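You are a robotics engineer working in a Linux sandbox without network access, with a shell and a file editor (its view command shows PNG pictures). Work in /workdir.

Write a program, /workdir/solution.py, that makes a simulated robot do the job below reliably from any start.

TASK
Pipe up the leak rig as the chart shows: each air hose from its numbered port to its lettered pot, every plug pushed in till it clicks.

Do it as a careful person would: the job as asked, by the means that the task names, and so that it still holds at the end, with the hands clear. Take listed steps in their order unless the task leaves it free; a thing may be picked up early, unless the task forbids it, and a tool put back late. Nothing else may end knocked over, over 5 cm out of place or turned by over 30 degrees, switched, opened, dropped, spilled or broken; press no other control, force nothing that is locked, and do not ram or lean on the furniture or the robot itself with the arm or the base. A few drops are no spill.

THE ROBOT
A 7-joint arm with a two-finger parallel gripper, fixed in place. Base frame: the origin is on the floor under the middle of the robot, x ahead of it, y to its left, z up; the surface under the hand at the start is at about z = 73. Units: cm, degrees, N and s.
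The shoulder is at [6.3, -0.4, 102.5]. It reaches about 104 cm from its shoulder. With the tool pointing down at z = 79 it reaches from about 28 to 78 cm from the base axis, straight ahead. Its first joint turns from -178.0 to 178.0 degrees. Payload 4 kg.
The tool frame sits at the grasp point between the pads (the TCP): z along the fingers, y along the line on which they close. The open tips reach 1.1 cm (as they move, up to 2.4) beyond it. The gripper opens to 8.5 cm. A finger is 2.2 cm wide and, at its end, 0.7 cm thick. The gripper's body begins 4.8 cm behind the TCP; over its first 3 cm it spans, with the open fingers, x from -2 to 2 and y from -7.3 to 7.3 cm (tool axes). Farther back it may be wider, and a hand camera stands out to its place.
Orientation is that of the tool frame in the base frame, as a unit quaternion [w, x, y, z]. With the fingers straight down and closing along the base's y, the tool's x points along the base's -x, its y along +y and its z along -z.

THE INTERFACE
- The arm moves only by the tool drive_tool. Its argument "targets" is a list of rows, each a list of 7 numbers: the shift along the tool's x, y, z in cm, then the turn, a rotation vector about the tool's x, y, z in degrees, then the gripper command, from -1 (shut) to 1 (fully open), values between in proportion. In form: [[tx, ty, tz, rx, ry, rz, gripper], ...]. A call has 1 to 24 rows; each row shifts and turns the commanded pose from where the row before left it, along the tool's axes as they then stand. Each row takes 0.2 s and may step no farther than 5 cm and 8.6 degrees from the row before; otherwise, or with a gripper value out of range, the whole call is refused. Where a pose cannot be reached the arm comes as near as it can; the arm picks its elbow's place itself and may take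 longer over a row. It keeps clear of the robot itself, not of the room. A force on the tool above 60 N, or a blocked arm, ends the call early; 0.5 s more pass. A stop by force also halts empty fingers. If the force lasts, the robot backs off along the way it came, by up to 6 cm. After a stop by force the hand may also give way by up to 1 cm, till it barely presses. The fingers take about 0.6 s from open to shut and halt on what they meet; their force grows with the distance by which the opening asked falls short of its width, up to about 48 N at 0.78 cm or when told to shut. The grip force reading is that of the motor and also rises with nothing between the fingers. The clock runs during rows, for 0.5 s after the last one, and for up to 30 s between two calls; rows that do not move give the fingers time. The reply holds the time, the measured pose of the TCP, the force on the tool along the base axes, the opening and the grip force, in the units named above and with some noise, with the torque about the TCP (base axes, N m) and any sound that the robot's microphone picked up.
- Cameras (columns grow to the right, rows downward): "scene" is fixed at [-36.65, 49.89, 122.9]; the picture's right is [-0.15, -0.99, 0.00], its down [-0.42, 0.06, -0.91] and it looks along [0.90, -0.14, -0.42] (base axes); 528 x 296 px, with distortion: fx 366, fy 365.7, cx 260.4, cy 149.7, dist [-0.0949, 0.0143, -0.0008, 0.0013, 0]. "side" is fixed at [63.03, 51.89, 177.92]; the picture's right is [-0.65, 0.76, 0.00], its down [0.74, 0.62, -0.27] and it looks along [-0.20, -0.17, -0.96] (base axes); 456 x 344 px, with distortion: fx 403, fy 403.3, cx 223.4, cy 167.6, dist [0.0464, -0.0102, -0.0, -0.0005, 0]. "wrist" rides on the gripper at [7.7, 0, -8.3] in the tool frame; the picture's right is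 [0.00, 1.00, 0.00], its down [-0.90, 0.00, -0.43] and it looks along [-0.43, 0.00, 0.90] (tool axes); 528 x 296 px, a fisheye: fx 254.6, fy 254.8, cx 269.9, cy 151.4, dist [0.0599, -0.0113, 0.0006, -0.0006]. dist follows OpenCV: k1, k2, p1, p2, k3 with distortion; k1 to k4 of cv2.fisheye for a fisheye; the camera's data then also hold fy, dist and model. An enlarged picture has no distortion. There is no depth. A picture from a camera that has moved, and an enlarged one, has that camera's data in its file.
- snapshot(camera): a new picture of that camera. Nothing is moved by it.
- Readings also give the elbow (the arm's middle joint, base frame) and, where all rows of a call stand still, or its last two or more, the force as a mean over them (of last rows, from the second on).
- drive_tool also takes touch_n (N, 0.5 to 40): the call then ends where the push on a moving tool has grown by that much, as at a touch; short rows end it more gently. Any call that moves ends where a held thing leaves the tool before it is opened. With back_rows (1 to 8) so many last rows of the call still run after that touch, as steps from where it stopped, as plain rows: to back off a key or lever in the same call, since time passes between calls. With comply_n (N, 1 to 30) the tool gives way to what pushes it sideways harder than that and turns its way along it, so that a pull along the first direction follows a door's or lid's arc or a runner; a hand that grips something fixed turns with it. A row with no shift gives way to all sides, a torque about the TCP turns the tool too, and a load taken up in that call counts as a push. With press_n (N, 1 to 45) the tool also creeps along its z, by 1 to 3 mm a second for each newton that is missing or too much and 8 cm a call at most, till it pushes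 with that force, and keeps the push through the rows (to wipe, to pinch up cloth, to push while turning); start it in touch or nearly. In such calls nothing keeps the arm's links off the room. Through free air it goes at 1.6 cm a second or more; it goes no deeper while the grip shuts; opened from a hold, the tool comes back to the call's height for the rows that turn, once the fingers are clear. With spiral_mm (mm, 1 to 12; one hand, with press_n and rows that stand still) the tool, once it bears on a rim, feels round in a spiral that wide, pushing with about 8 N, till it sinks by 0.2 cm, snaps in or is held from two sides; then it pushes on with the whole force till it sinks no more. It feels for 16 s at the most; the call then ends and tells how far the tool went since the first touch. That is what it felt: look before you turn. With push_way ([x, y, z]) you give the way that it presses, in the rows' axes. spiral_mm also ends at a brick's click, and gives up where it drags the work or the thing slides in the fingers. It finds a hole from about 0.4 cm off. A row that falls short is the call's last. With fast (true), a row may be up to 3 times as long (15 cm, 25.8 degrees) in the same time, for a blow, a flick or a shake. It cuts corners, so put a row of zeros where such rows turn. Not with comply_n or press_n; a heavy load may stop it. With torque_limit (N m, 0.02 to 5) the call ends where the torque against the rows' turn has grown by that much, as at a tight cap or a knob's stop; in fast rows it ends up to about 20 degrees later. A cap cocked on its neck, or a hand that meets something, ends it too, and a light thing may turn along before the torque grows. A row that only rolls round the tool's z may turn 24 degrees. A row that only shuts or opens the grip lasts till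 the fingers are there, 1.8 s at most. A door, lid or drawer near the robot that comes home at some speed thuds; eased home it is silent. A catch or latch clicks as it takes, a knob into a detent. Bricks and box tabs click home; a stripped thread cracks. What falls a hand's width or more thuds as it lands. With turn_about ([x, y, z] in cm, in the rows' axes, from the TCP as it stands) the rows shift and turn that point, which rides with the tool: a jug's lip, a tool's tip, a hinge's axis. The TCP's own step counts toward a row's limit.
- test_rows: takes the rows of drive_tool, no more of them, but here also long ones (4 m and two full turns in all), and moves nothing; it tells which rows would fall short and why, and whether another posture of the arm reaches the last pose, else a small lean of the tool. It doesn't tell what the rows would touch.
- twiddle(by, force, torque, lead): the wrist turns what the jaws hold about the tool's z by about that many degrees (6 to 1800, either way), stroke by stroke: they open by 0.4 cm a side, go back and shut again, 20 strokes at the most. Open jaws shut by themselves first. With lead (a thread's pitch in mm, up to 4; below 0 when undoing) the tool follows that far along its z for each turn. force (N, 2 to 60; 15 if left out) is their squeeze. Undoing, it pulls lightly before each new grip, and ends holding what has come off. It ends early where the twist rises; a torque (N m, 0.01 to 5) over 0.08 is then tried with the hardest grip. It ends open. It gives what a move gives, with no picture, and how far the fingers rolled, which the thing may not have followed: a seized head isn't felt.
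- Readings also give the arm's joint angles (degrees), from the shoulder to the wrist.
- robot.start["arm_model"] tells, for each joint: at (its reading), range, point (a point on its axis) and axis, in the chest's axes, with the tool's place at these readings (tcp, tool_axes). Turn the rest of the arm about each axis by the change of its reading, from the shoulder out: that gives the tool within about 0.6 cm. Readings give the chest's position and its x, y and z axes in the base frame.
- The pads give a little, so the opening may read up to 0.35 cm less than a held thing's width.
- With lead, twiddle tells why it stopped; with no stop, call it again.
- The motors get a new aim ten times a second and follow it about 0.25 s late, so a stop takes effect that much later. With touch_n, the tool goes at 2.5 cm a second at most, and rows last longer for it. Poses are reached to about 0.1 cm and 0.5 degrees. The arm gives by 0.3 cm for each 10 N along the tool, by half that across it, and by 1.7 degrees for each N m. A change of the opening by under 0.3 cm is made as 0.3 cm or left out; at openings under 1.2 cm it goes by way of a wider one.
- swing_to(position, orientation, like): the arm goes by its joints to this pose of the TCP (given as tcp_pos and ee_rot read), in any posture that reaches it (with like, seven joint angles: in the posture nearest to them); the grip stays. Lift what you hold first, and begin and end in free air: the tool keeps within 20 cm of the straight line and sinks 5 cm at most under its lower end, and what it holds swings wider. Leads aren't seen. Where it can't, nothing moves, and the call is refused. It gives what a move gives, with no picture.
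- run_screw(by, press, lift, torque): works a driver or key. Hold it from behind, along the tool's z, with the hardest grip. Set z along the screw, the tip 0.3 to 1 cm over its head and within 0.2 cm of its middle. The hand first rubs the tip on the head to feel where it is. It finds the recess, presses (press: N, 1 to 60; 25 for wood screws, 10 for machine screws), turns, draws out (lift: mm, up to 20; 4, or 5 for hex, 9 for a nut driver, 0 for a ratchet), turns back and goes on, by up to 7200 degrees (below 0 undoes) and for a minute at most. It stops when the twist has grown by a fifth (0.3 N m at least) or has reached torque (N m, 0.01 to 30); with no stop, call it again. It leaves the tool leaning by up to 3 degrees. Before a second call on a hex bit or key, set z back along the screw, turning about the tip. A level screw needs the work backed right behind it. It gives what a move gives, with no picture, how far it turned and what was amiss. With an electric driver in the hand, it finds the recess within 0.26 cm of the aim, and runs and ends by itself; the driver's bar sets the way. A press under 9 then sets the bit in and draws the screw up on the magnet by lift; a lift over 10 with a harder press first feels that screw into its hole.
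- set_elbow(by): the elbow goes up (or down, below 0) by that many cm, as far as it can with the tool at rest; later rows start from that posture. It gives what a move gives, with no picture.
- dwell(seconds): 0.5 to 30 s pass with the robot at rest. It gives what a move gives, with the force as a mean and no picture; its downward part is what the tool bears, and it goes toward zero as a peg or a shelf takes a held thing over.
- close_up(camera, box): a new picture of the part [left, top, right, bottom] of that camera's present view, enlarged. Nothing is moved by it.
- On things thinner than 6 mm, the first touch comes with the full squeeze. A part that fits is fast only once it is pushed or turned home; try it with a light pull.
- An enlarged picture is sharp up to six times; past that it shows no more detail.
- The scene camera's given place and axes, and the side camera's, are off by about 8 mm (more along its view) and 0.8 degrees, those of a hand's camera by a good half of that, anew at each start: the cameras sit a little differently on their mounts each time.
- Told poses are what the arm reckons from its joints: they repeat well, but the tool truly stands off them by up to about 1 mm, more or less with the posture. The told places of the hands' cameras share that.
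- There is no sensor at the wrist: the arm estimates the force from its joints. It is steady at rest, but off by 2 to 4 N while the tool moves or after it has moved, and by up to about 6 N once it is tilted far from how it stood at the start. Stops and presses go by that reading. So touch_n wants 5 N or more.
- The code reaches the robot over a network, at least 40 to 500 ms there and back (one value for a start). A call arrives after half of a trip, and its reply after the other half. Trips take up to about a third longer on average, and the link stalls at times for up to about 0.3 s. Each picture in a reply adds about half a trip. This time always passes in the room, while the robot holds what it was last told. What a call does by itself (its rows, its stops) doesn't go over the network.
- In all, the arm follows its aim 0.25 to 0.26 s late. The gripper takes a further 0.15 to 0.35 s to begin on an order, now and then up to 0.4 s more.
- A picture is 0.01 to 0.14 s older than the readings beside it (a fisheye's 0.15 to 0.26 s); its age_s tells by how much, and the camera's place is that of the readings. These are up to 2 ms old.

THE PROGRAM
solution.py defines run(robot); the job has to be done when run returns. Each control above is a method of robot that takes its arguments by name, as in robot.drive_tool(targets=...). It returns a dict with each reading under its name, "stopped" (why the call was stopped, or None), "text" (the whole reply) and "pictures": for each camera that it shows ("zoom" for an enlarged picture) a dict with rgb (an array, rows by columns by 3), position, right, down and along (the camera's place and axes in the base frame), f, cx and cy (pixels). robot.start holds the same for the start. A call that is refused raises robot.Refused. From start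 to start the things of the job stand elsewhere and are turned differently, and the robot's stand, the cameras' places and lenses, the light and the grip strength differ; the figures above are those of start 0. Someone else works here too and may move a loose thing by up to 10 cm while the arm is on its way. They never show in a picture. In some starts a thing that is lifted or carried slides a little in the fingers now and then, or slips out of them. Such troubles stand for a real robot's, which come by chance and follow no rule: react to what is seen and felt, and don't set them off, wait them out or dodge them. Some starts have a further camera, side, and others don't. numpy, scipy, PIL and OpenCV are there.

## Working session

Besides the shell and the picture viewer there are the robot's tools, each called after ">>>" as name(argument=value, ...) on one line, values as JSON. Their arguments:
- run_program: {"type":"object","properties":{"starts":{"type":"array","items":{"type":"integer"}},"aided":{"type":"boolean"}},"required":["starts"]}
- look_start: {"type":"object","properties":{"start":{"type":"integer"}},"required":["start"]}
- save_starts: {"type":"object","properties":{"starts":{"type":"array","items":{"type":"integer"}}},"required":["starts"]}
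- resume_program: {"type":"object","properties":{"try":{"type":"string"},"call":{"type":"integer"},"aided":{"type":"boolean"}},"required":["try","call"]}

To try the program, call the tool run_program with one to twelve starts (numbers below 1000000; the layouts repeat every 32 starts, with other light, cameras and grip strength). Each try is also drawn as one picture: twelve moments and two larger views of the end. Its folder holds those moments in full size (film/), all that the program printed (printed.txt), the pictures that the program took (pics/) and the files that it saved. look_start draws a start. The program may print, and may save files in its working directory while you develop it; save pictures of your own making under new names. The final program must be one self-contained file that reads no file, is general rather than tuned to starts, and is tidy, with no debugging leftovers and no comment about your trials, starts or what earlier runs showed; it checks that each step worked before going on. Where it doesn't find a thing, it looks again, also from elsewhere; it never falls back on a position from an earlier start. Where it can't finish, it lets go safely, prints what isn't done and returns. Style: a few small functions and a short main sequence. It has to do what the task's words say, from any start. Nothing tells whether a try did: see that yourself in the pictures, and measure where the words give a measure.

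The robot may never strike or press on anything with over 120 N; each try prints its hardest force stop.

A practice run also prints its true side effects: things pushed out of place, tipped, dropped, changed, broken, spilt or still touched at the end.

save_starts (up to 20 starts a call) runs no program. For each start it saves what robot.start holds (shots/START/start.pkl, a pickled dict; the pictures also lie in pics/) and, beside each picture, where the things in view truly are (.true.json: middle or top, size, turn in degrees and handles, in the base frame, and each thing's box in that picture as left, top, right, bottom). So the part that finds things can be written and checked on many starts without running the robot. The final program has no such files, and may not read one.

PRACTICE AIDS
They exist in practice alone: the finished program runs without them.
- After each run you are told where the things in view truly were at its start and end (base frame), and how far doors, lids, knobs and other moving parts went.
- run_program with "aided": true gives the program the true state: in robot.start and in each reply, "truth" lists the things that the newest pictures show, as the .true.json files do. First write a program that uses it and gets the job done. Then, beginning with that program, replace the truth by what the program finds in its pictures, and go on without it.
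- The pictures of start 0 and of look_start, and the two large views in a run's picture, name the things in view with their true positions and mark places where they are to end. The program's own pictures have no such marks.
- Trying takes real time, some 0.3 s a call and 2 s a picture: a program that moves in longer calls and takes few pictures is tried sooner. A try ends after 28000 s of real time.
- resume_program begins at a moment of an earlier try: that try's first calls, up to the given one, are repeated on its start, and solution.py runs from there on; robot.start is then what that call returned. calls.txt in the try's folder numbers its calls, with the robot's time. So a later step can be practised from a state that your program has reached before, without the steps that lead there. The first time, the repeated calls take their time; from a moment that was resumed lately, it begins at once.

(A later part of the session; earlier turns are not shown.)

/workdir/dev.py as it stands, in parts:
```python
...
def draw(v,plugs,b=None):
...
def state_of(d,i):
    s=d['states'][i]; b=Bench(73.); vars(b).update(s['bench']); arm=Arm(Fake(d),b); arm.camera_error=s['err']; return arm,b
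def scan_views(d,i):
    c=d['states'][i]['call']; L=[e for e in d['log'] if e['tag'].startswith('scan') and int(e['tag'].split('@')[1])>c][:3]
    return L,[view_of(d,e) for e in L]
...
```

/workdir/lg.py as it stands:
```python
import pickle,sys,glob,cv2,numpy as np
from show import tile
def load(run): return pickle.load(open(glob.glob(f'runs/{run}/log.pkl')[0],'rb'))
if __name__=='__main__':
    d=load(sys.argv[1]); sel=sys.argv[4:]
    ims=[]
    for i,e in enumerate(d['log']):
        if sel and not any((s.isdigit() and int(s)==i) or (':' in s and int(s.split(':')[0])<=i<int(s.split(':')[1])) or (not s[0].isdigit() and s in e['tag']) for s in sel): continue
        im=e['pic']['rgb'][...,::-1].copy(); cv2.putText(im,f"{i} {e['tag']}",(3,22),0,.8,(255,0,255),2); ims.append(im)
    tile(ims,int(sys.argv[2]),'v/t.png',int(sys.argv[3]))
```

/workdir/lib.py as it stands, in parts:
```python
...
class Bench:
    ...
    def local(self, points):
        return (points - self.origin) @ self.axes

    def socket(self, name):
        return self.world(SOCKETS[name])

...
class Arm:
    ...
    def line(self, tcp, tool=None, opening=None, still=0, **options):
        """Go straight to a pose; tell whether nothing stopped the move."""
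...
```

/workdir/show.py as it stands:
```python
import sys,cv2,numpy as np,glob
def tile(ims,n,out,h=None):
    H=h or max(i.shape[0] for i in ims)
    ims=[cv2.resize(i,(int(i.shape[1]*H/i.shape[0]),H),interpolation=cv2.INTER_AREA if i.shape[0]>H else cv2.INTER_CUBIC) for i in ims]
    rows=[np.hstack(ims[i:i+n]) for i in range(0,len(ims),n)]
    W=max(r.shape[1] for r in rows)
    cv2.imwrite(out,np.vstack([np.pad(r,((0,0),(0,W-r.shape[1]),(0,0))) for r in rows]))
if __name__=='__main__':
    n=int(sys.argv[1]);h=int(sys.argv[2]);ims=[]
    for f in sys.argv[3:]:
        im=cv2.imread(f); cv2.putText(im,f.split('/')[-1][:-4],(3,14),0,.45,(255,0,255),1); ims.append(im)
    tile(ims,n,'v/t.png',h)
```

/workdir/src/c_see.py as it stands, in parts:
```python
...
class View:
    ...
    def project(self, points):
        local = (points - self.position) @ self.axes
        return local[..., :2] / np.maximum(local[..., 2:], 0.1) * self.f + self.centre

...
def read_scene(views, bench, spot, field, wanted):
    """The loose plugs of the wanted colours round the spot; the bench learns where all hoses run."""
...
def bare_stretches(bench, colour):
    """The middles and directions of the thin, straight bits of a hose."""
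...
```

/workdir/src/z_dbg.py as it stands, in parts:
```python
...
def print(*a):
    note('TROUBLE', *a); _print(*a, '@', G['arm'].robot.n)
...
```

```bash
cd /workdir && cat d.sh; sh d.sh 028_start9 | grep -v -e '^  look' -e '^  short' -e '^  home' | awk '/call 1[67][0-9][0-9]/{f=1} f' | cut -c1-230 | head -150
```

```text
for r in "$@"; do grep -v -e '^    -\?[0-9]' -e 'rock 0' -e 'carry shift \[0. 0. 0.' runs/$r/dbg.txt | sed 's/array(//g; s/\])/]/g; s/  */ /g; s/\[ /[/g' | cut -c1-230; done
== state 26 call 1632 t=3275 real=3880
green 3 [] None
 fetch None drag (-90, 3.4, 0.37, [0.3, -1. ], 0.9, -0.3, [39., 38., -0., 97., -39., 38., 149.])
 short [0.03 -0.04 0.03] [1.9 0.3 0.5]
TROUBLE green hose, socket 3: there is no place to lay the plug down
 home D [-0.02 -0.06 -0.03] [-0.01 -0.02 -1. ] 0.94
 home 2 [0.05 0.06 0.11] [0.07 0.05 -1. ] 0.36
 home 5 [-0.01 -0.01 0.06] [0.03 -0.02 -1. ] 0.75
 home C [-0.02 0.03 0.06] [-0.03 0. -1. ] 0.73
 home 1 [0. 0.01 0.12] [-0.02 -0.02 -1. ] 0.61
 home B [-0.02 0.01 0.07] [-0.01 0.03 -1. ] 0.91
 home A [-0.04 0.01 0.07] [-0.03 0.06 -1. ] 0.42
== state 27 call 1683 t=3394 real=3994
blue E [([23.92, 4.79, 0.77], [-0.99, -0.12, 0. ], 1.0), ([23.13, 8.9 , 0.77], [-0.99, -0.15, -0. ], 1.0)] (66, 3.4, 0.0, [0.4, -0.9], 1.0, 6.3, [18., 76., 0., 29., -20., 88., 127.])
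 fetch None drag None
 look [-0.07 -0.01 -0.02] [0. -0. -0.01] 1.0 true [-0.01 -0.1 0.03] tilt 90 vs 89
 short [-0. -0.04 0. ] [1.5 -0.3 0.2]
 look [-0. -0.01 -0. ] [-0. -0. 0.] 1.0 true [-0. -0.09 0.03] tilt 90 vs 89
 look [-0.02 0.1 0.02] [-0. -0. 0.01] 1.0 true [0.08 -0.11 0.06] tilt 90 vs 90
 lean [0.42 -0.91 0. ] far end [33.24 7.27 0.75] [32. 55. 18. 102. 59. -63. 149.] 3.5
 carry miss 0.3 room 6.3 mast 0.0 jump 20.0
 look [-0.09 -0.17 0.01] [0. 0.02 -0. ] 0.88 true [0.21 0.08 0. ] tilt 1 vs 1
TROUBLE blue hose, socket E: the plug did not click
 !! drive_tool stopped in row 3: the force on the tool changed by as much as was asked; the commanded pose now lies on the row's line, as far along as the tool got @ 1745
== state 28 call 1768 t=3564 real=4221
blue E [([22.59, 8.8 , 0.76], [-0.93, 0.36, -0.01], 1.0), ([22.97, 5.43, 1.09], [-0.87, -0.32, -0.37], 1.0)] (42, 2.0, -0.0, [0.7, -0.7], 1.0, 5.8, [10., 80., 0., 36., -46., 83., 118.])
 fetch None drag None
 look [-0.03 0. -0.02] [0. -0. -0.] 1.0 true [-0.05 -0.05 -0.04] tilt 90 vs 90
 short [-0.02 0.05 -0.01] [2.7 1.1 -1.1]
 look [-0.02 -0.08 0.01] [0.01 0. -0.01] 1.0 true [-0.07 -0.06 0.05] tilt 90 vs 90
 look [-0.03 0.12 -0. ] [0.01 0.01 -0.01] 1.0 true [-0.05 -0.02 0.04] tilt 90 vs 90
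 lean [-0.26 -0.97 0. ] far end [33.24 7.27 0.75] [30. 45. -21. 99. -73. -23. -109.] 2.5
 carry miss 0.1 room 6.0 mast 0.0 jump 22.0
 look [-0.15 -0.01 -0.06] [0.01 -0.01 -0.01] 0.81 true [0.1 -0.09 0.06] tilt 3 vs 1
 pressed [-9.22 -7.64 37.4 ] time: 3693.7
tcp_pos: [59.64, 44.38, 84.47]
ee_rot: [0.376, -0.241, 0.889, 0.098]
force: [-11.3, -9.6, 45.0]
mean force: [-9.22, -7.64, 37.4]
ft_torque: [-0.13, -0.33, 0.14]
grip_width: 1.19
finger_fo
TROUBLE blue hose, socket E: the plug did not click
 !! drive_tool stopped in row 1: the held thing left the tool; the commanded pose is now the measured one @ 1838
 heard snap @ 1838
== state 29 call 1842 t=3705 real=4420
blue E [([18. , 22.95, 1. ], [0.61, -0.74, -0.27], 0.94)] None
 fetch (-135, 3.4, -0.24, [0.7, -0.7], 0.9, 6.6, [15., 91., -0., 20., -66., 72., 89.]) drag (90, 3.4, -0.38, [0.1, -1. ], 0.9, 1.2, [36., 73., -0., 35., -13., 52., -43.])
 short [-0.05 -0.01 0.05] [1.5 0.3 -1.4]
 lay at [33. 6. 0.75] [0.71 0.71 0. ] 0.5837238767809719 [21.17 66.03 -0.01 40.91 -0. 73.07 -21.16]
 carry miss 0.1 room 4.1 mast 0.0 jump 4.0
TROUBLE blue hose, socket E: the hose caught on something
== state 30 call 1888 t=3803 real=4537
blue E [([17.78, 20.8 , 0.79], [-0.25, -0.97, 0.01], 0.9)] None
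 fetch None drag (70, 3.4, -0.01, [0.4, -0.9], 1.0, 1.6, [49., 69., 16., 46., -5., 44., -27.])
 short [0.07 0.03 -0.04] [-0.3 0.4 -1.3]
 lay at [36. 3. 0.75] [0.91 0.42 0. ] 0.8494264456689413 [33.92 53.89 18.46 74.26 -1.45 38.78 -43.67]
 carry miss 0.1 room 3.7 mast 0.0 jump 5.0
TROUBLE blue hose, socket E: the hose caught on something
== state 31 call 1929 t=3888 real=4646
blue E [([14.38, 19.84, 0.87], [-0.74, -0.67, -0.11], 0.95), ([12.02, 12.96, 7.22], [-0.04, -0.04, -1. ], 0.63)] (20, 3.4, -0.01, [-0.3, -1. ], 1.0, 1.8, [46., 59., -0., 54., 17., 60., 113.])
 fetch None drag None
 look [-0.09 0.01 -0.03] [-0.07 0.01 0.02] 0.99 true [0.16 -0.03 0.09] tilt 1 vs 1
 short [0.02 0.06 -0.09] [0.1 2. 0.3]
 look [0.06 0.08 0.01] [0.02 0.05 -0.01] 0.75 true [0.11 -0.11 0.08] tilt 1 vs 3
 !! drive_tool stopped in row 3: the arm was blocked; the commanded pose is now the measured one @ 1955
 look [0.53 0.36 0.07] [0.45 0.12 -0.35] 0.75 true [-0.46 -0.39 0.11] tilt 1 vs 34
 lean [0.57 -0.82 0. ] far end [33.81 10.09 0.75] [32. 53. 19. 89. 86. -56. 128.] 3.8
 carry miss 0.3 room 2.9 mast 0.0 jump 16.0
TROUBLE blue hose, socket E: the hose caught on something
 !! drive_tool stopped in row 1: the force on the tool changed by as much as was asked; the commanded pose now lies on the row's line, as far along as the tool got @ 1963
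== state 32 call 1968 t=3975 real=4755
blue E [([13.9 , 20.55, 0.84], [-0.91, -0.41, -0.11], 0.78), ([12. , 12.94, 7.27], [0.02, 0.03, -1. ], 0.6)] (20, 3.4, -0.03, [-0.3, -0.9], 1.0, 4.9, [31., 66., -0., 40., -20., 75., -82.])
 fetch None drag None
 look [-0.05 -0.02 -0.02] [-0.02 0. 0.01] 1.0 true [0.01 0.13 0.06] tilt 2 vs 2
 short [0.02 0.07 0.09] [-0.3 -0.7 0.3]
 look [-0.01 0.02 -0.02] [-0.01 -0. 0. ] 0.73 true [0.02 0.11 0.08] tilt 2 vs 2
 !! drive_tool stopped in row 3: the arm was blocked; the commanded pose is now the measured one @ 1991
 look [-0.04 -0.04 0.03] [-0.02 -0.04 0.01] 0.4 true [0.12 0.08 0.03] tilt 2 vs 3
 lean [-0.91 -0.42 0. ] far end [33.24 7.27 0.75] [48. 57. -0. 51. 20. 66. 105.] -0.1
 carry miss 0.1 room 2.9 mast 0.0 jump 22.0
TROUBLE blue hose, socket E: the hose caught on something
 !! drive_tool stopped in row 1: the force on the tool changed by as much as was asked; the commanded pose now lies on the row's line, as far along as the tool got @ 1999
== state 33 call 2004 t=4052 real=4848
blue E [([11.79, 19.71, 0.77], [-0.33, -0.94, 0.01], 1.0), ([12.05, 12.92, 7.34], [-0. , 0.03, -1. ], 0.57)] (20, 3.4, 0.03, [-0.4, -0.9], 1.0, 8.5, [48., 58., -0., 58., 22., 56., 102.])
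 fetch None drag None
 look [0. -0.01 -0.03] [-0.03 0.02 0.01] 0.95 true [0.06 -0.06 0.11] tilt 2 vs 4
 short [0.01 -0.04 -0. ] [-0.3 0.4 0.4]
 look [-0.31 -0.22 0.24] [-0.03 -0.12 0. ] 0.0 true [0.37 0.16 -0.13] tilt 2 vs 5
 !! drive_tool stopped in row 3: the arm was blocked; the commanded pose is now the measured one @ 2030
 look [-0.09 0.11 0.26] [-0.01 0.02 0. ] 0.11 true [0.14 -0.09 0.06] tilt 4 vs 4
 lean [-0.58 -0.82 0. ] far end [33.24 7.27 0.75] [45. 50. -0. 66. 15. 48. 137.] 0.4
 carry miss 0.1 room 3.0 mast 0.0 jump 6.0
 !! swing_to the force on the tool passed its limit at 60 N (the readings are from after the stop); the commanded pose is now the measured one @ 2033
TROUBLE blue hose, socket E: a swing was stopped: the force on the tool passed its limit at 60 N (the readings are from after the stop); the commanded pose is now the measured one
 !! drive_tool stopped in row 1: the force on the tool changed by as much as was asked; the commanded pose now lies on the row's line, as far along as the tool got @ 2038
== state 34 call 2043 t=4141 real=4962
blue E [([10.06, 19.3 , 0.74], [-0.35, -0.94, 0.01], 1.0), ([12.11, 12.99, 7.32], [-0.06, -0.01, -1. ], 0.51)] (20, 3.4, 0.05, [-0.4, -0.9], 1.0, 11.3, [29., 61., -0., 52., -24., 63., -102.])
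 fetch (-105, 3.4, -0.13, [0.2, -1. ], 1.0, 4.4, [40., 68., -0., 46., -4., 50., -14.]) drag None
 look [-0.03 -0.01 -0.06] [-0.03 0.01 0.01] 1.0 true [0.12 0.06 0.13] tilt 3 vs 5
 short [0.01 0. -0.06] [2.7 1.2 -1.4]
 look [-0.01 0. 0.01] [-0.01 0.01 0. ] 0.82 true [0.13 0.05 0.11] tilt 3 vs 6
 !! drive_tool stopped in row 3: the arm was blocked; the commanded pose is now the measured one @ 2066
 look [-0.03 -0.01 0.07] [-0.01 0.02 0. ] 0.32 true [0.16 0.02 0.07] tilt 3 vs 6
 lean [-0.91 -0.42 0. ] far end [33.81 10.09 0.75] [48. 57. -0. 51. 20. 65. 105.] 1.8
 carry miss 0.1 room 2.9 mast 0.0 jump 24.0
TROUBLE blue hose, socket E: the hose caught on something
 !! drive_tool stopped in row 1: the force on the tool changed by as much as was asked; the commanded pose now lies on the row's line, as far along as the tool got @ 2074
== state 35 call 2079 t=4219 real=5035
blue 4 [([10.05, 19.31, 0.74], [-0.35, -0.94, 0.01], 1.0), ([12.12, 13. , 7.35], [-0.07, 0. , -1. ], 0.58)] (35, 3.4, 0.03, [-0.6, -0.8], 1.0, 14.3, [22., 68., -0., 45., -41., 74., -76.])
 fetch (-105, 3.4, -0.13, [0.2, -1. ], 1.0, 4.7, [40., 68., -0., 46., -4., 50., -14.]) drag None
 look [0.03 -0.06 -0.05] [0.02 -0.01 -0.08] 1.0 true [0.04 0.07 -0.03] tilt 95 vs 85
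 !! drive_tool stopped in row 2: the force on the tool changed by as much as was asked; the commanded pose now lies on the row's line, as far along as the tool got @ 2103
 short [0.2 0.01 -0.96] [2.8 -1.4 0.4]
TROUBLE blue hose, socket 4: the fingers met something before they were round the plug
== state 36 call 2108 t=4292 real=5110
blue 4 [([11.57, 18.3 , 0.93], [-0.43, -0.89, 0.14], 0.84), ([12.1 , 13.02, 7.38], [-0.04, 0. , -1. ], 0.54)] (35, 3.4, 0.01, [-0.6, -0.8], 1.0, 14.4, [23., 72., -0., 33., -37., 83., -74.])
 fetch (-105, 2.6, -0.01, [-0., -1.], 1.0, 7.2, [41., 77., -0., 23., 2., 73., -22.]) drag None
 look [-0.02 0.02 -0.07] [-0.06 0. 0.04] 0.95 true [0.15 0.08 0.15] tilt 2 vs 6
 short [-0.06 0.04 0.02] [1.1 1.4 0.1]
 look [-0.04 0.02 0.04] [-0.01 0.01 0.01] 0.64 true [0.2 0.06 0.1 ] tilt 2 vs 7
 !! drive_tool stopped in row 3: the arm was blocked; the commanded pose is now the measured one @ 2134
 look [0.01 -0.06 0.13] [-0.01 -0.01 0.01] 0.2 true [0.15 0.08 0.1 ] tilt 2 vs 6
 lean [-0.26 -0.97 0. ] far end [28. -0.04 0.75] [33. 38. -25. 116. -75. -27. -117.] 1.6
 carry miss 0.2 room 2.9 mast 0.0 jump 11.0
TROUBLE blue hose, socket 4: the hose caught on something
 !! drive_tool stopped in row 1: the force on the tool changed by as much as was asked; the commanded pose now lies on the row's line, as far along as the tool got @ 2142
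== state 37 call 2147 t=4380 real=5202
blue 4 [([11.56, 18.33, 0.95], [-0.52, -0.84, 0.14], 0.85), ([12.08, 12.98, 7.4 ], [-0.04, 0.01, -1. ], 0.58)] (35, 3.4, 0.01, [-0.6, -0.8], 1.0, 16.5, [23., 65., -0., 50., -40., 69., -76.])
 fetch (-105, 2.0, -0.13, [0.1, -1. ], 1.0, 7.3, [38., 73., -0., 33., -4., 65., -25.]) drag None
 look [-0.03 -0.04 0.01] [-0.01 0. 0.02] 1.0 true [-0.02 0.09 0.1 ] tilt 98 vs 83
 short [-0.01 -0. 0.03] [1.4 -1.2 0. ]
 look [-0.03 0.01 0.04] [0. -0. -0.] 0.93 true [0.01 0.07 0.06] tilt 98 vs 83
 look [-0.06 -0.1 0. ] [-0. -0.01 0. ] 0.94 true [-0.04 0.07 0.03] tilt 97 vs 83
 lay at [33. 0. 0.75] [0.91 0.42 0. ] 1.3393186213492196 [14.77 68.8 -0. 35.53 -8.38 87.92 146.44]
 carry miss 0.1 room 1.7 mast 0.0 jump 17.0
== state 38 call 2197 t=4490 real=5331
blue 4 [([28.12, 2.86, 1.08], [0.81, 0.53, 0.23], 1.0)] (42, 3.4, -0.12, [0.9, -0.5], 1.0, 4.0, [45., 64., 0., 110., -54., -58., -2.])
 fetch None drag None
 look [-0.1 -0.14 0. ] [-0.05 0. 0.04] 1.0 true [-0.07 0.06 0.03] tilt 100 vs 80
 short [-0.04 0.04 -0. ] [0.2 1.3 -1.9]
 look [-0.05 -0.17 0.11] [-0.06 -0.02 0.05] 1.0 true [-0.07 0.13 0.06] tilt 96 vs 84
 look [-0.06 -0.14 0.04] [-0. 0.01 0. ] 0.96 true [-0.07 0.17 -0.02] tilt 99 vs 80
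 lean [-0.09 -1. 0. ] far end [26.34 8.38 0.75] [29. 38. -25. 125. -37. -29. -143.] 0.2
 carry miss 0.2 room 2.9 mast 0.0 jump 15.0
 !! other posture [13. 25. -16. 104. -32. -1. -135.] [12. 25. -18. 104. -44. -2. -122.]
 !! other posture [13. 27. -16. 104. -31. -2. -135.] [12. 28. -17. 104. -45. -3. -122.]
 look [-0.21 0.03 -0.16] [-0.02 -0. 0.02] 0.98 true [0.08 -0.03 0.09] tilt 1 vs 1
 heard snap @ 2263
 pressed [2.44 2.5 33.83] time: 4616.6
```

```bash
cd /workdir && for r in 2 9 14; do echo == $r; grep -e 'pressed' -e 'FORCED' -e '!!' runs/028_start$r/dbg.txt | cut -c1-260; done; head -c 600 runs/028_start9/calls.txt; grep -n -i -e force -e stop runs/028_start9/calls.txt | head
```

```text
== 2
  FORCED drag (-90, 3.4, 0.0, array([-0., -1.]), 1.0, 0.9, array([  7.,  51.,  -0.,  85.,   0.,  44., -62.]))
  pressed [-6.67 -0.36 40.93] time: 483.8
  FORCED drag (90, 3.4, -0.01, array([-0.2, -1. ]), 1.0, 0.3, array([ 11.,  49.,   0.,  89.,  -6.,  51., -20.]))
  FORCED drag (-90, 3.4, 0.01, array([-0., -1.]), 1.0, 0.1, array([ 64.,  49., -20.,  94.,  24.,  40.,  74.]))
  FORCED drag (90, 3.4, 0.01, array([-0.5, -0.9]), 1.0, 0.2, array([ 60.,  51., -19.,  95.,  74.,  36.,  72.]))
  pressed [-2.86 -4.01 42.75] time: 1299.5
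   !! swing_to the held thing left the tool; the commanded pose is now the measured one @ 942
  pressed [-7.25  0.66 32.09] time: 1959.4
   !! drive_tool stopped in row 2: the force on the tool passed its limit at 64 N (the readings are from after the stop); the commanded pose is now the measured one @ 1171
  FORCED drag (-90, 3.4, -0.01, array([ 0.5, -0.8]), 1.0, 0.5, array([  8.,  50.,  -0.,  95., -64.,  27., 105.]))
== 9
  FORCED drag (-90, 3.4, -0.01, array([-0., -1.]), 1.0, 0.6, array([ 23.,  57.,  -0.,  71.,  -1.,  53., -38.]))
  pressed [-6.6  -6.83 40.66] time: 708.2
  pressed [-4.52 -7.05 39.56] time: 878.5
   !! drive_tool stopped in row 4: the force on the tool changed by as much as was asked; the commanded pose now lies on the row's line, as far along as the tool got @ 508
  pressed [-8.83 -6.3  40.22] time: 1156.0
  FORCED drag (-90, 3.4, -0.0, array([ 0., -1.]), 1.0, -0.3, array([32., 64., -0., 52., -0., 64., 96.]))
  FORCED drag (-90, 3.4, 0.0, array([-0.1, -1. ]), 1.0, -0.4, array([ 70.,  58., -18.,  71.,  27.,  56.,  67.]))
  pressed [-2.86 -9.09 39.91] time: 1851.8
  pressed [-4.52 -9.89 30.76] time: 1989.7
   !! drive_tool stopped in row 2: the force on the tool passed its limit at 80 N (the readings are from after the stop); the commanded pose is now the measured one @ 998
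  pressed [ 6.68  0.28 34.57] time: 2126.7
   !! drive_tool stopped in row 2: the held thing left the tool; the commanded pose is now the measured one @ 1069
  FORCED drag None
   !! drive_tool stopped in row 11: the force on the tool passed its limit at 140 N (the readings are from after the stop); the commanded pose is now the measured one @ 1369
  pressed [-3.09 -7.34 34.54] time: 2718.4
  pressed [-3.99 -5.84 40.09] time: 3025.3
   !! drive_tool stopped in row 4: the force on the tool changed by as much as was asked; the commanded pose now lies on the row's line, as far along as the tool got @ 1559
  pressed [-4.88 -9.18 39.78] time: 3264.6
   !! drive_tool stopped in row 3: the force on the tool changed by as much as was asked; the commanded pose now lies on the row's line, as far along as the tool got @ 1745
  pressed [-9.22 -7.64 37.4 ] time: 3693.7
   !! drive_tool stopped in row 1: the held thing left the tool; the commanded pose is now the measured one @ 1838
   !! drive_tool stopped in row 3: the arm was blocked; the commanded pose is now the measured one @ 1955
   !! drive_tool stopped in row 1: the force on the tool changed by as much as was asked; the commanded pose now lies on the row's line, as far along as the tool got @ 1963
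   !! drive_tool stopped in row 3: the arm was blocked; the commanded pose is now the measured one @ 1991
   !! drive_tool stopped in row 1: the force on the tool changed by as much as was asked; the commanded pose now lies on the row's line, as far along as the tool got @ 1999
   !! drive_tool stopped in row 3: the arm was blocked; the commanded pose is now the measured one @ 2030
   !! swing_to the force on the tool passed its limit at 60 N (the readings are from after the stop); the commanded pose is now the measured one @ 2033
   !! drive_tool stopped in row 1: the force on the tool changed by as much as was asked; the commanded pose now lies on the row's line, as far along as the tool got @ 2038
   !! drive_tool stopped in row 3: the arm was blocked; the commanded pose is now the measured one @ 2066
   !! drive_tool stopped in row 1: the force on the tool changed by as much as was asked; the commanded pose now lies on the row's line, as far along as the tool got @ 2074
   !! drive_tool stopped in row 2: the force on the tool changed by as much as was asked; the commanded pose now lies on the row's line, as far along as the tool got @ 2103
   !! drive_tool stopped in row 3: the arm was blocked; the commanded pose is now the measured one @ 2134
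   !! drive_tool stopped in row 1: the force on the tool changed by as much as was asked; the commanded pose now lies on the row's line, as far along as the tool got @ 2142
   !! other posture [  13.   25.  -16.  104.  -32.   -1. -135.] [  12.   25.  -18.  104.  -44.   -2. -122.]
   !! other posture [  13.   27.  -16.  104.  -31.   -2. -135.] [  12.   28.  -17.  104.  -45.   -3. -122.]
  pressed [ 2.44  2.5  33.83] time: 4616.6
   !! drive_tool stopped in row 2: the force on the tool changed by as much as was asked; the commanded pose now lies on the row's line, as far along as the tool got @ 2266
  FORCED drag None
== 14
  FORCED drag (-110, 2.6, -0.01, array([ 0.3, -0.9]), 1.0, 1.8, array([ 33.,  53.,  -0.,  84.,  28.,  32., -69.]))
   !! drive_tool stopped in row 2: the force on the tool changed by as much as was asked; the commanded pose now lies on the row's line, as far along as the tool got @ 198
   !! out of reach [63.3, 69.8, 67.9, 51.2, -85.8, 99.6, -175.6]
   !! out of reach [62.4, 68.7, 67.6, 50.2, -84.9, 100.7, -175.3]
  pressed [-8.55 -6.73 39.83] time: 800.7
  pressed [-6.33 -7.58 41.2 ] time: 916.2
   !! swing_to the held thing left the tool; the commanded pose is now the measured one @ 831
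   !! drive_tool stopped in row 3: the force on the tool changed by as much as was asked; the commanded pose now lies on the row's line, as far along as the tool got @ 1005
  pressed [-9.24 -8.82 39.85] time: 2015.8
   !! refused swing_to it found no way there; nothing [ 49.  54.  -4.   7. -12.  92. -36.] [ 47.  55.  -2.  11. -27.  83. -70.]
   !! refused swing_to it found no way there; nothing [ 47.  56.  -6.   9. -23.  84. -70.] [ 49.  54.  -4.   7. -12.  92. -36.]
   !! drive_tool stopped in row 3: the force on the tool changed by as much as was asked; the commanded pose now lies on the row's line, as far along as the tool got @ 1276
  pressed [-4.07 -5.94 39.41] time: 2319.4
  FORCED drag (-90, 3.4, 0.0, array([-0., -1.]), 1.0, 0.9, array([81., 62., -0., 58.,  0., 60., 65.]))
  pressed [-5.08 -7.13 39.97] time: 2517.8
  pressed [-4.33 -8.   40.27] time: 2647.1
  pressed [-4.04 -5.05 40.95] time: 2755.8
  pressed [-2.1  -9.95 39.72] time: 2866.0
   !! drive_tool stopped in row 2: the force on the tool changed by as much as was asked; the commanded pose now lies on the row's line, as far along as the tool got @ 1748
   !! drive_tool stopped in row 2: the force on the tool changed by as much as was asked; the commanded pose now lies on the row's line, as far along as the tool got @ 1772
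   !! drive_tool stopped in row 1: the held thing left the tool; the commanded pose is now the measured one @ 1834
  FORCED drag None
  pressed [-4.85 -4.47 40.46] time: 3453.3
  pressed [-10.42  -8.4   39.23] time: 4144.2
  pressed [-6.49 -8.11 38.94] time: 4271.2
  FORCED drag (-90, 3.4, -0.13, array([ 0., -1.]), 1.0, 0.1, array([28., 64., -0., 53., -9., 63., 25.]))
   !! drive_tool stopped in row 3: the arm was blocked; the commanded pose is now the measured one @ 2745
   !! drive_tool stopped in row 1: the force on the tool changed by as much as was asked; the commanded pose now lies on the row's line, as far along as the tool got @ 2753
   !! drive_tool stopped in row 3: the arm was blocked; the commanded pose is now the measured one @ 2782
   !! drive_tool stopped in row 3: the arm was blocked; the commanded pose is now the measured one @ 2819
   !! drive_tool stopped in row 1: the force on the tool changed by as much as was asked; the commanded pose now lies on the row's line, as far along as the tool got @ 2827
   !! drive_tool stopped in row 3: the arm was blocked; the commanded pose is now the measured one @ 2879
   !! drive_tool stopped in row 1: the force on the tool changed by as much as was asked; the commanded pose now lies on the row's line, as far along as the tool got @ 2887
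   !! swing_to the arm was blocked; the commanded pose is now the measured one @ 3052
  pressed [-4.74 -5.22 40.33] time: 5632.4
  FORCED drag None
  pressed [-5.22 -5.03 39.27] time: 5756.1
   !! drive_tool stopped in row 2: the force on the tool changed by as much as was asked; the commanded pose now lies on the row's line, as far along as the tool got @ 3399
1 2.6 s swing_to
2 4.3 s dwell
3 4.8 s close_up
4 8.7 s swing_to
5 12.2 s swing_to
6 13.9 s dwell
7 14.4 s close_up
8 18.9 s swing_to
9 22.9 s swing_to
10 24.6 s dwell
11 25.0 s close_up
12 29.6 s swing_to
13 33.4 s swing_to
14 35.1 s dwell
15 35.6 s close_up
16 39.5 s swing_to
17 43.0 s swing_to
18 46.4 s swing_to
19 48.1 s dwell
20 48.6 s close_up
21 52.6 s swing_to
22 56.1 s swing_to
23 59.7 s swing_to
24 61.4 s dwell
25 61.9 s close_up
26 65.8 s swing_to
27 69.1 s swing_to
28 72.4 s swing_to
29 74.1 s dwell
30 74.6 s close_up
31 77.8 s swing_to
32 79.5 s dwell
33 80.0 s close_up
34 84.2 s 
```

```bash
cd /workdir && awk '/TROUBLE green hose, socket 3: the plug did not click/{print prev; exit} {buf[NR]=$0; prev=""; for(i=NR-42;i<=NR;i++) prev=prev "\n" buf[i]}' runs/028_start9/dbg.txt | cut -c1-170; echo ======; sh d.sh 028_start14 | grep -v -e '^ look' -e '^ short' -e '^ home' -e '^ carry' -e '^tcp_pos' -e '^ee_rot' -e '^force' -e '^mean f' -e '^ft_t' -e '^grip_w' -e '^finger_f' | cut -c1-200 | head -90
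```

```text
  look [-0.03  0.13  0.03] [-0.   -0.02  0.  ] 0.78 true [ 0.14 -0.14 -0.01] tilt 69 vs 68
  lay at [-34.    13.04   0.75] [-0.71  0.71  0.  ] 1.1715728752538097 [72.38 74.72 -0.02 21.72 -4.78 69.33 18.75]
  carry miss 0.1 room 1.6 mast 0.0 jump 7.0
== state 20 call 1304 t=2594 real=2948
green 3 [(array([-32.01,  12.67,   0.88]), array([-0.98,  0.05, -0.17]), 0.99)] (42, 3.4, -0.0, array([ 0.6, -0.8]), 1.0, 1.4, array([ 59.,  78.,  -0.,  33., -42.,  64., 
  fetch None drag None
  look [-0.05 -0.02 -0.01] [ 0.01  0.   -0.01] 1.0 true [ 0.01 -0.08  0.03] tilt 81 vs 81
  short [ 0.06 -0.02  0.02] [2.6 0.8 0.2]
  look [-0.03 -0.   -0.02] [ 0. -0. -0.] 0.99 true [ 0.04 -0.08  0.06] tilt 81 vs 81
  look [-0.02  0.1  -0.02] [ 0.01  0.   -0.01] 0.95 true [ 0.01 -0.05 -0.  ] tilt 81 vs 81
  lean [ 0.09 -1.    0.  ] far end [-12.    13.     6.05] [ 68.  38.  25. 126.  27. -27. 147.] 1.7
  carry miss 0.1 room 4.1 mast 0.0 jump 10.0
  look [-0.13 -0.04 -0.  ] [ 0.    0.01 -0.  ] 0.37 true [ 0.14  0.04 -0.01] tilt 0 vs 1
    -0.22 [0. 0. 0.]  1.5
    -0.0 [ 1.1 -0.5  1.3]  1.5
    0.21 [ 0.2 -1.4  2.7]  1.5
    0.21 [ 0.2 -1.4  2.7]  1.5
    0.25 [-1.5 -1.8  4. ]  1.5
    0.31 [-0.1 -0.3  5.4]  1.5
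    0.41 [-1.4 -1.2  7.5]  1.5
    0.45 [-1.7 -2.1  9.2]  1.5
    0.64 [0.3 0.2 9.4]  1.5
    0.66 [-0.8 -1.9 11.7]  1.5
    0.71 [-0.4 -1.5 13.4]  1.5
   rock 0
    0.72 [ 0.2 -0.3 15.2]  1.5
    0.78 [-0.5 -1.1 19.4]  1.5
    0.78 [-0.5 -1.1 19.4]  1.5
    0.31 [0. 0. 0.]  1.05
    0.55 [-1.  -1.6 -0.1]  1.05
    0.58 [0.5 0.  1.8]  1.05
    0.6 [-0.5  1.1  4.1]  1.05
    0.64 [-0.2 -0.8  6.6]  1.05
    0.63 [ 1.  -2.8 11.1]  1.09
   !! drive_tool stopped in row 11: the force on the tool passed its limit at 140 N (the readings are from after the stop); the commanded pose is now the measured one @ 1
  pressed [-3.09 -7.34 34.54] time: 2718.4
tcp_pos: [41.57, 42.85, 79.56]
ee_rot: [0.321, -0.399, 0.846, 0.149]
force: [2.4, 2.1, -0.5]
mean force: [-3.09, -7.34, 34.54]
ft_torque: [0.07, -0.13, 0.15]
grip_width: 1.5
finger_force:
======
rig [42.39 43.84 73.06 -45.07 -0.11 0.05 0.37 0.35 -0.19 0.27] 70 0.0067767013842018895 0.06144066749763127
== state 0 call 67 t=136 real=113
yellow D [([22.68, -0.92, 0.8 ], [-0.94, -0.33, 0. ], 0.93), ([22.02, 0.72, 0.8 ], [-0.87, -0.5 , 0. ], 0.92)] (58, 3.4, 0.0, [0.5, -0.8], 1.0, 12.4, [16., 77., 0., 33., -21., 96., 141.])
 FORCED drag (-110, 2.6, -0.01, [0.3, -0.9], 1.0, 1.8, [33., 53., -0., 84., 28., 32., -69.])
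 lay at [30. 3. 0.75] [1. 0.09 0. ] 3.875593005277011 [14.52 70.46 0. 32.84 -16.19 88.68 127.57]
== state 1 call 110 t=217 real=224
yellow D [([33.96, 4.46, 0.75], [0.84, 0.54, 0.01], 1.0)] (35, 3.4, -0.01, [0.8, -0.6], 1.0, 2.0, [38., 61., 0., 101., -63., -46., 19.])
 fetch None drag None
 lean [0.42 -0.91 0. ] far end [-13.07 23.98 0.75] [35. 45. -0. 87. -45. 27. -108.] 1.0
 heard snap @ 171
== state 2 call 176 t=314 real=353
yellow 2 [([-10.03, 9.27, 2.63], [-0.39, -0.61, -0.69], 0.46)] (42, 3.4, 0.45, [-0., -1.], 0.9, 4.3, [59., 64., 33., 62., -63., 70., -153.])
 fetch None drag None
 !! drive_tool stopped in row 2: the force on the tool changed by as much as was asked; the commanded pose now lies on the row's line, as far along as the tool got @ 198
TROUBLE yellow hose, socket 2: the fingers met something before they were round the plug
 !! out of reach [63.3, 69.8, 67.9, 51.2, -85.8, 99.6, -175.6]
 !! out of reach [62.4, 68.7, 67.6, 50.2, -84.9, 100.7, -175.3]
== state 3 call 204 t=368 real=394
yellow 2 [([-10.08, 9.62, 1.8 ], [-0.41, -0.89, -0.19], 0.92)] None
 fetch None drag None
TROUBLE yellow hose, socket 2: the yellow plug can't be reached
== state 4 call 220 t=399 real=417
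yellow 2 [([-10.06, 9.63, 1.9 ], [-0.41, -0.89, -0.2 ], 0.93)] None
 fetch None drag None
TROUBLE yellow hose, socket 2: the yellow plug can't be reached
== state 5 call 237 t=434 real=443
yellow 2 [([-10.07, 9.62, 1.82], [-0.41, -0.89, -0.18], 0.91)] None
 fetch None drag None
TROUBLE yellow hose, socket 2: the yellow plug can't be reached
== state 6 call 254 t=469 real=470
yellow 2 [([-10.07, 9.64, 1.88], [-0.41, -0.89, -0.19], 0.93)] None
 fetch None drag None
TROUBLE yellow hose, socket 2: the yellow plug can't be reached
== state 7 call 271 t=504 real=496
yellow 2 [([-10.07, 9.61, 1.87], [-0.42, -0.88, -0.21], 0.92)] None
 fetch None drag None
TROUBLE yellow hose, socket 2: the yellow plug can't be reached
== state 8 call 288 t=538 real=522
yellow 2 [([-10.07, 9.64, 1.82], [-0.41, -0.89, -0.19], 0.93)] None
 fetch None drag None
TROUBLE yellow hose, socket 2: the yellow plug can't be reached
== state 9 call 305 t=573 real=548
yellow 2 [([-10.08, 9.64, 1.85], [-0.41, -0.89, -0.2 ], 0.92)] None
 fetch None drag None
TROUBLE yellow hose, socket 2: the yellow plug can't be reached
== state 10 call 334 t=632 real=594
black 5 [([-25.33, 9.96, 0.68], [1. , -0.02, 0. ], 0.91), ([-25.23, 14.35, 0.69], [1. , -0.02, 0. ], 0.9)] None
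 fetch (-105, 3.4, -0.0, [0.3, -1. ], 1.0, 1.7, [64., 73., -0., 34., -15., 68., 75.]) drag None
 lay at [33. 3. 0.75] [1. 0.09 0. ] 4.110370524167745 [14.4 69.72 0. 33.83 -11.74 85.08 127.5 ]
== state 11 call 380 t=704 real=679
black 5 [([32.87, 2.61, 0.8 ], [0.93, 0.37, -0.08], 0.92)] (35, 3.4, -0.0, [0.8, -0.6], 1.0, 2.2, [40., 60., 0., 95., -87., -44., 34.])
 fetch None drag None
 lean [-0.57 -0.82 0. ] far end [32.31 8.44 0.75] [35. 39. -24. 113. -88. -37. -122.] 1.1
 pressed [-8.55 -6.73 39.83] time: 800.7
TROUBLE black hose, socket 5: the plug did not click
== state 12 call 450 t=810 real=816
black 5 [([12.08, 0.02, 5.62], [-0.05, -0.05, -1. ], 0.72)] (35, 3.4, 0.07, [-0.6, -0.8], 1.0, 1.4, [18., 53., 0., 82., -43., 59., -62.])
 fetch None drag None
 lean [-0.91 0.42 0. ] far end [32.31 8.44 0.75] [54. 62. 0. 53. 29. 87. 49.] 0.6
 pressed [-6.33 -7.58 41.2 ] time: 916.2
TROUBLE black hose, socket 5: the plug did not click
== state 13 call 523 t=924 real=974
black 5 [([31.15, -5.27, 0.67], [0.99, -0.1 , -0.06], 1.0), ([12.13, -0.01, 5.67], [0.04, 0.03, -1. ], 0.68)] (35, 3.4, 0.0, [0.8, -0.6], 1.0, 2.6, [45., 63., 0., 85., 63., 61., -143.])
 fetch None drag None
 lean [-0.26 -0.97 0. ] far end [33.24 5.72 0.75] [24. 37. -25. 118. -67. -23. -118.] 0.6
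TROUBLE black hose, socket 5: the hose caught on something
== state 14 call 589 t=1047 real=1121
black 5 [([32.71, -5.95, 1.02], [0.44, -0.82, -0.36], 0.89)] (42, 3.4, -0.11, [0.5, -0.9], 1.0, 3.0, [29., 66., 0., 54., 22., 78., -148.])
 fetch None drag None
 lean [-0.91 0.42 0. ] far end [33.24 5.72 0.75] [57. 67. 0. 46. 34. 95. 48.] 1.6
TROUBLE black hose, socket 5: the hose caught on something
== state 15 call 644 t=1141 real=1263
black 5 [([34.07, -5.91, 1.05], [0.32, -0.87, -0.38], 0.89)] (42, 3.4, 0.01, [0.4, -0.9], 1.0, 4.5, [25., 72., 0., 41., 16., 88., -143.])
 fetch None drag None
 lean [-1. 0.09 0. ] far end [33.24 5.72 0.75] [62. 60. 0. 67. 45. 79. 49.] -0.1
TROUBLE black hose, socket 5: the hose caught on something
== state 16 call 699 t=1234 real=1404
black 5 [([33.98, -5.08, 0.95], [0.8 , -0.56, -0.22], 0.88)] (35, 3.4, 0.01, [0.7, -0.7], 1.0, 2.6, [36., 70., 0., 55., 38., 79., -131.])
 fetch None drag None
 lean [0.09 -1. 0. ] far end [33.24 5.72 0.75] [-0. 46. -44. 124. -27. -26. -123.] 0.8
TROUBLE black hose, socket 5: the hose caught on something
== state 17 call 749 t=1311 real=1521
black 5 [([34.29, -5.32, 1.04], [0.9 , 0.2 , -0.39], 0.77)] (35, 3.4, -0.11, [0.5, -0.8], 1.0, 7.9, [30., 50., -0., 103., 75., 27., -136.])
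 fetch None drag None
 lean [-0.91 0.42 0. ] far end [33.24 5.72 0.75] [57. 68. 0. 46. 34. 95. 48.] 0.6
TROUBLE black hose, socket 5: the hose caught on something
== state 18 call 802 t=1399 real=1649
black C [([34.11, -5.92, 1. ], [0.54, 0.75, -0.38], 0.78)] (35, 3.4, -0.01, [0.5, -0.8], 1.0, 14.7, [44., 52., 39., 116., 54., -26., -75.])
 fetch (75, 3.4, -0.01, [-0.1, -1. ], 1.0, 14.0, [15., 59., -0., 65., -1., 63., -5.]) drag None
 lean [-0.26 -0.97 0. ] far end [-19.07 23.98 0.75] [44. 46. -21. 91. 76. 30. 92.] 1.3
```

```bash
cd /workdir && python3 - <<'E'
from dev import *
d=load('028_start14')
print([(i,e['tag']) for i,e in enumerate(d['log']) if 100<int(e['tag'].split('@')[1])<225])
ims=[]
for e in d['log']:
    n=int(e['tag'].split('@')[1])
    if e['tag'].startswith('S-') and 100<n<180: ims.append(e['pic']['rgb'][...,::-1])
arm,b=state_of(d,3); L,V=scan_views(d,3); col,s,anchor=d['states'][3]['args'][:3]
last=b.last_seen[col]; spot=(2*last+b.socket(anchor))/3
P=read_scene(V,b,spot,18,[col])
for v in V:
    im=draw(v,P,b)
    for m,a in bare_stretches(b,col): cv2.line(im,*[tuple(v.project(m+k*.5*a).astype(int)) for k in(-1,1)],(0,0,255),3)
    ims.append(im)
print(len(b.hoses[col]),b.local(bare_stretches(b,col)[:,0]))
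tile(ims,3,'v/t.png',560)
E
```

```text
[(20, 'S-hang_and_trail@104'), (21, 'S-let_go@110'), (22, 'scan@114'), (23, 'scan@118'), (24, 'scan@121'), (25, 'pick@127'), (26, 'pick@131'), (27, 'look_at_hold@135'), (28, 'S-hang_and_trail@151'), (29, 'look_at_hold@153'), (30, 'S-let_go@176'), (31, 'scan@181'), (32, 'scan@186'), (33, 'scan@189'), (34, 'pick@196'), (35, 'S-let_go@204'), (36, 'scan@208'), (37, 'scan@212'), (38, 'scan@215'), (39, 'S-let_go@220')]
611 [[ 2.96 13.22  7.91]
 [ 3.55 13.07  9.54]
 [ 4.32 13.05 10.75]
 [ 3.26 15.19  2.88]]
```

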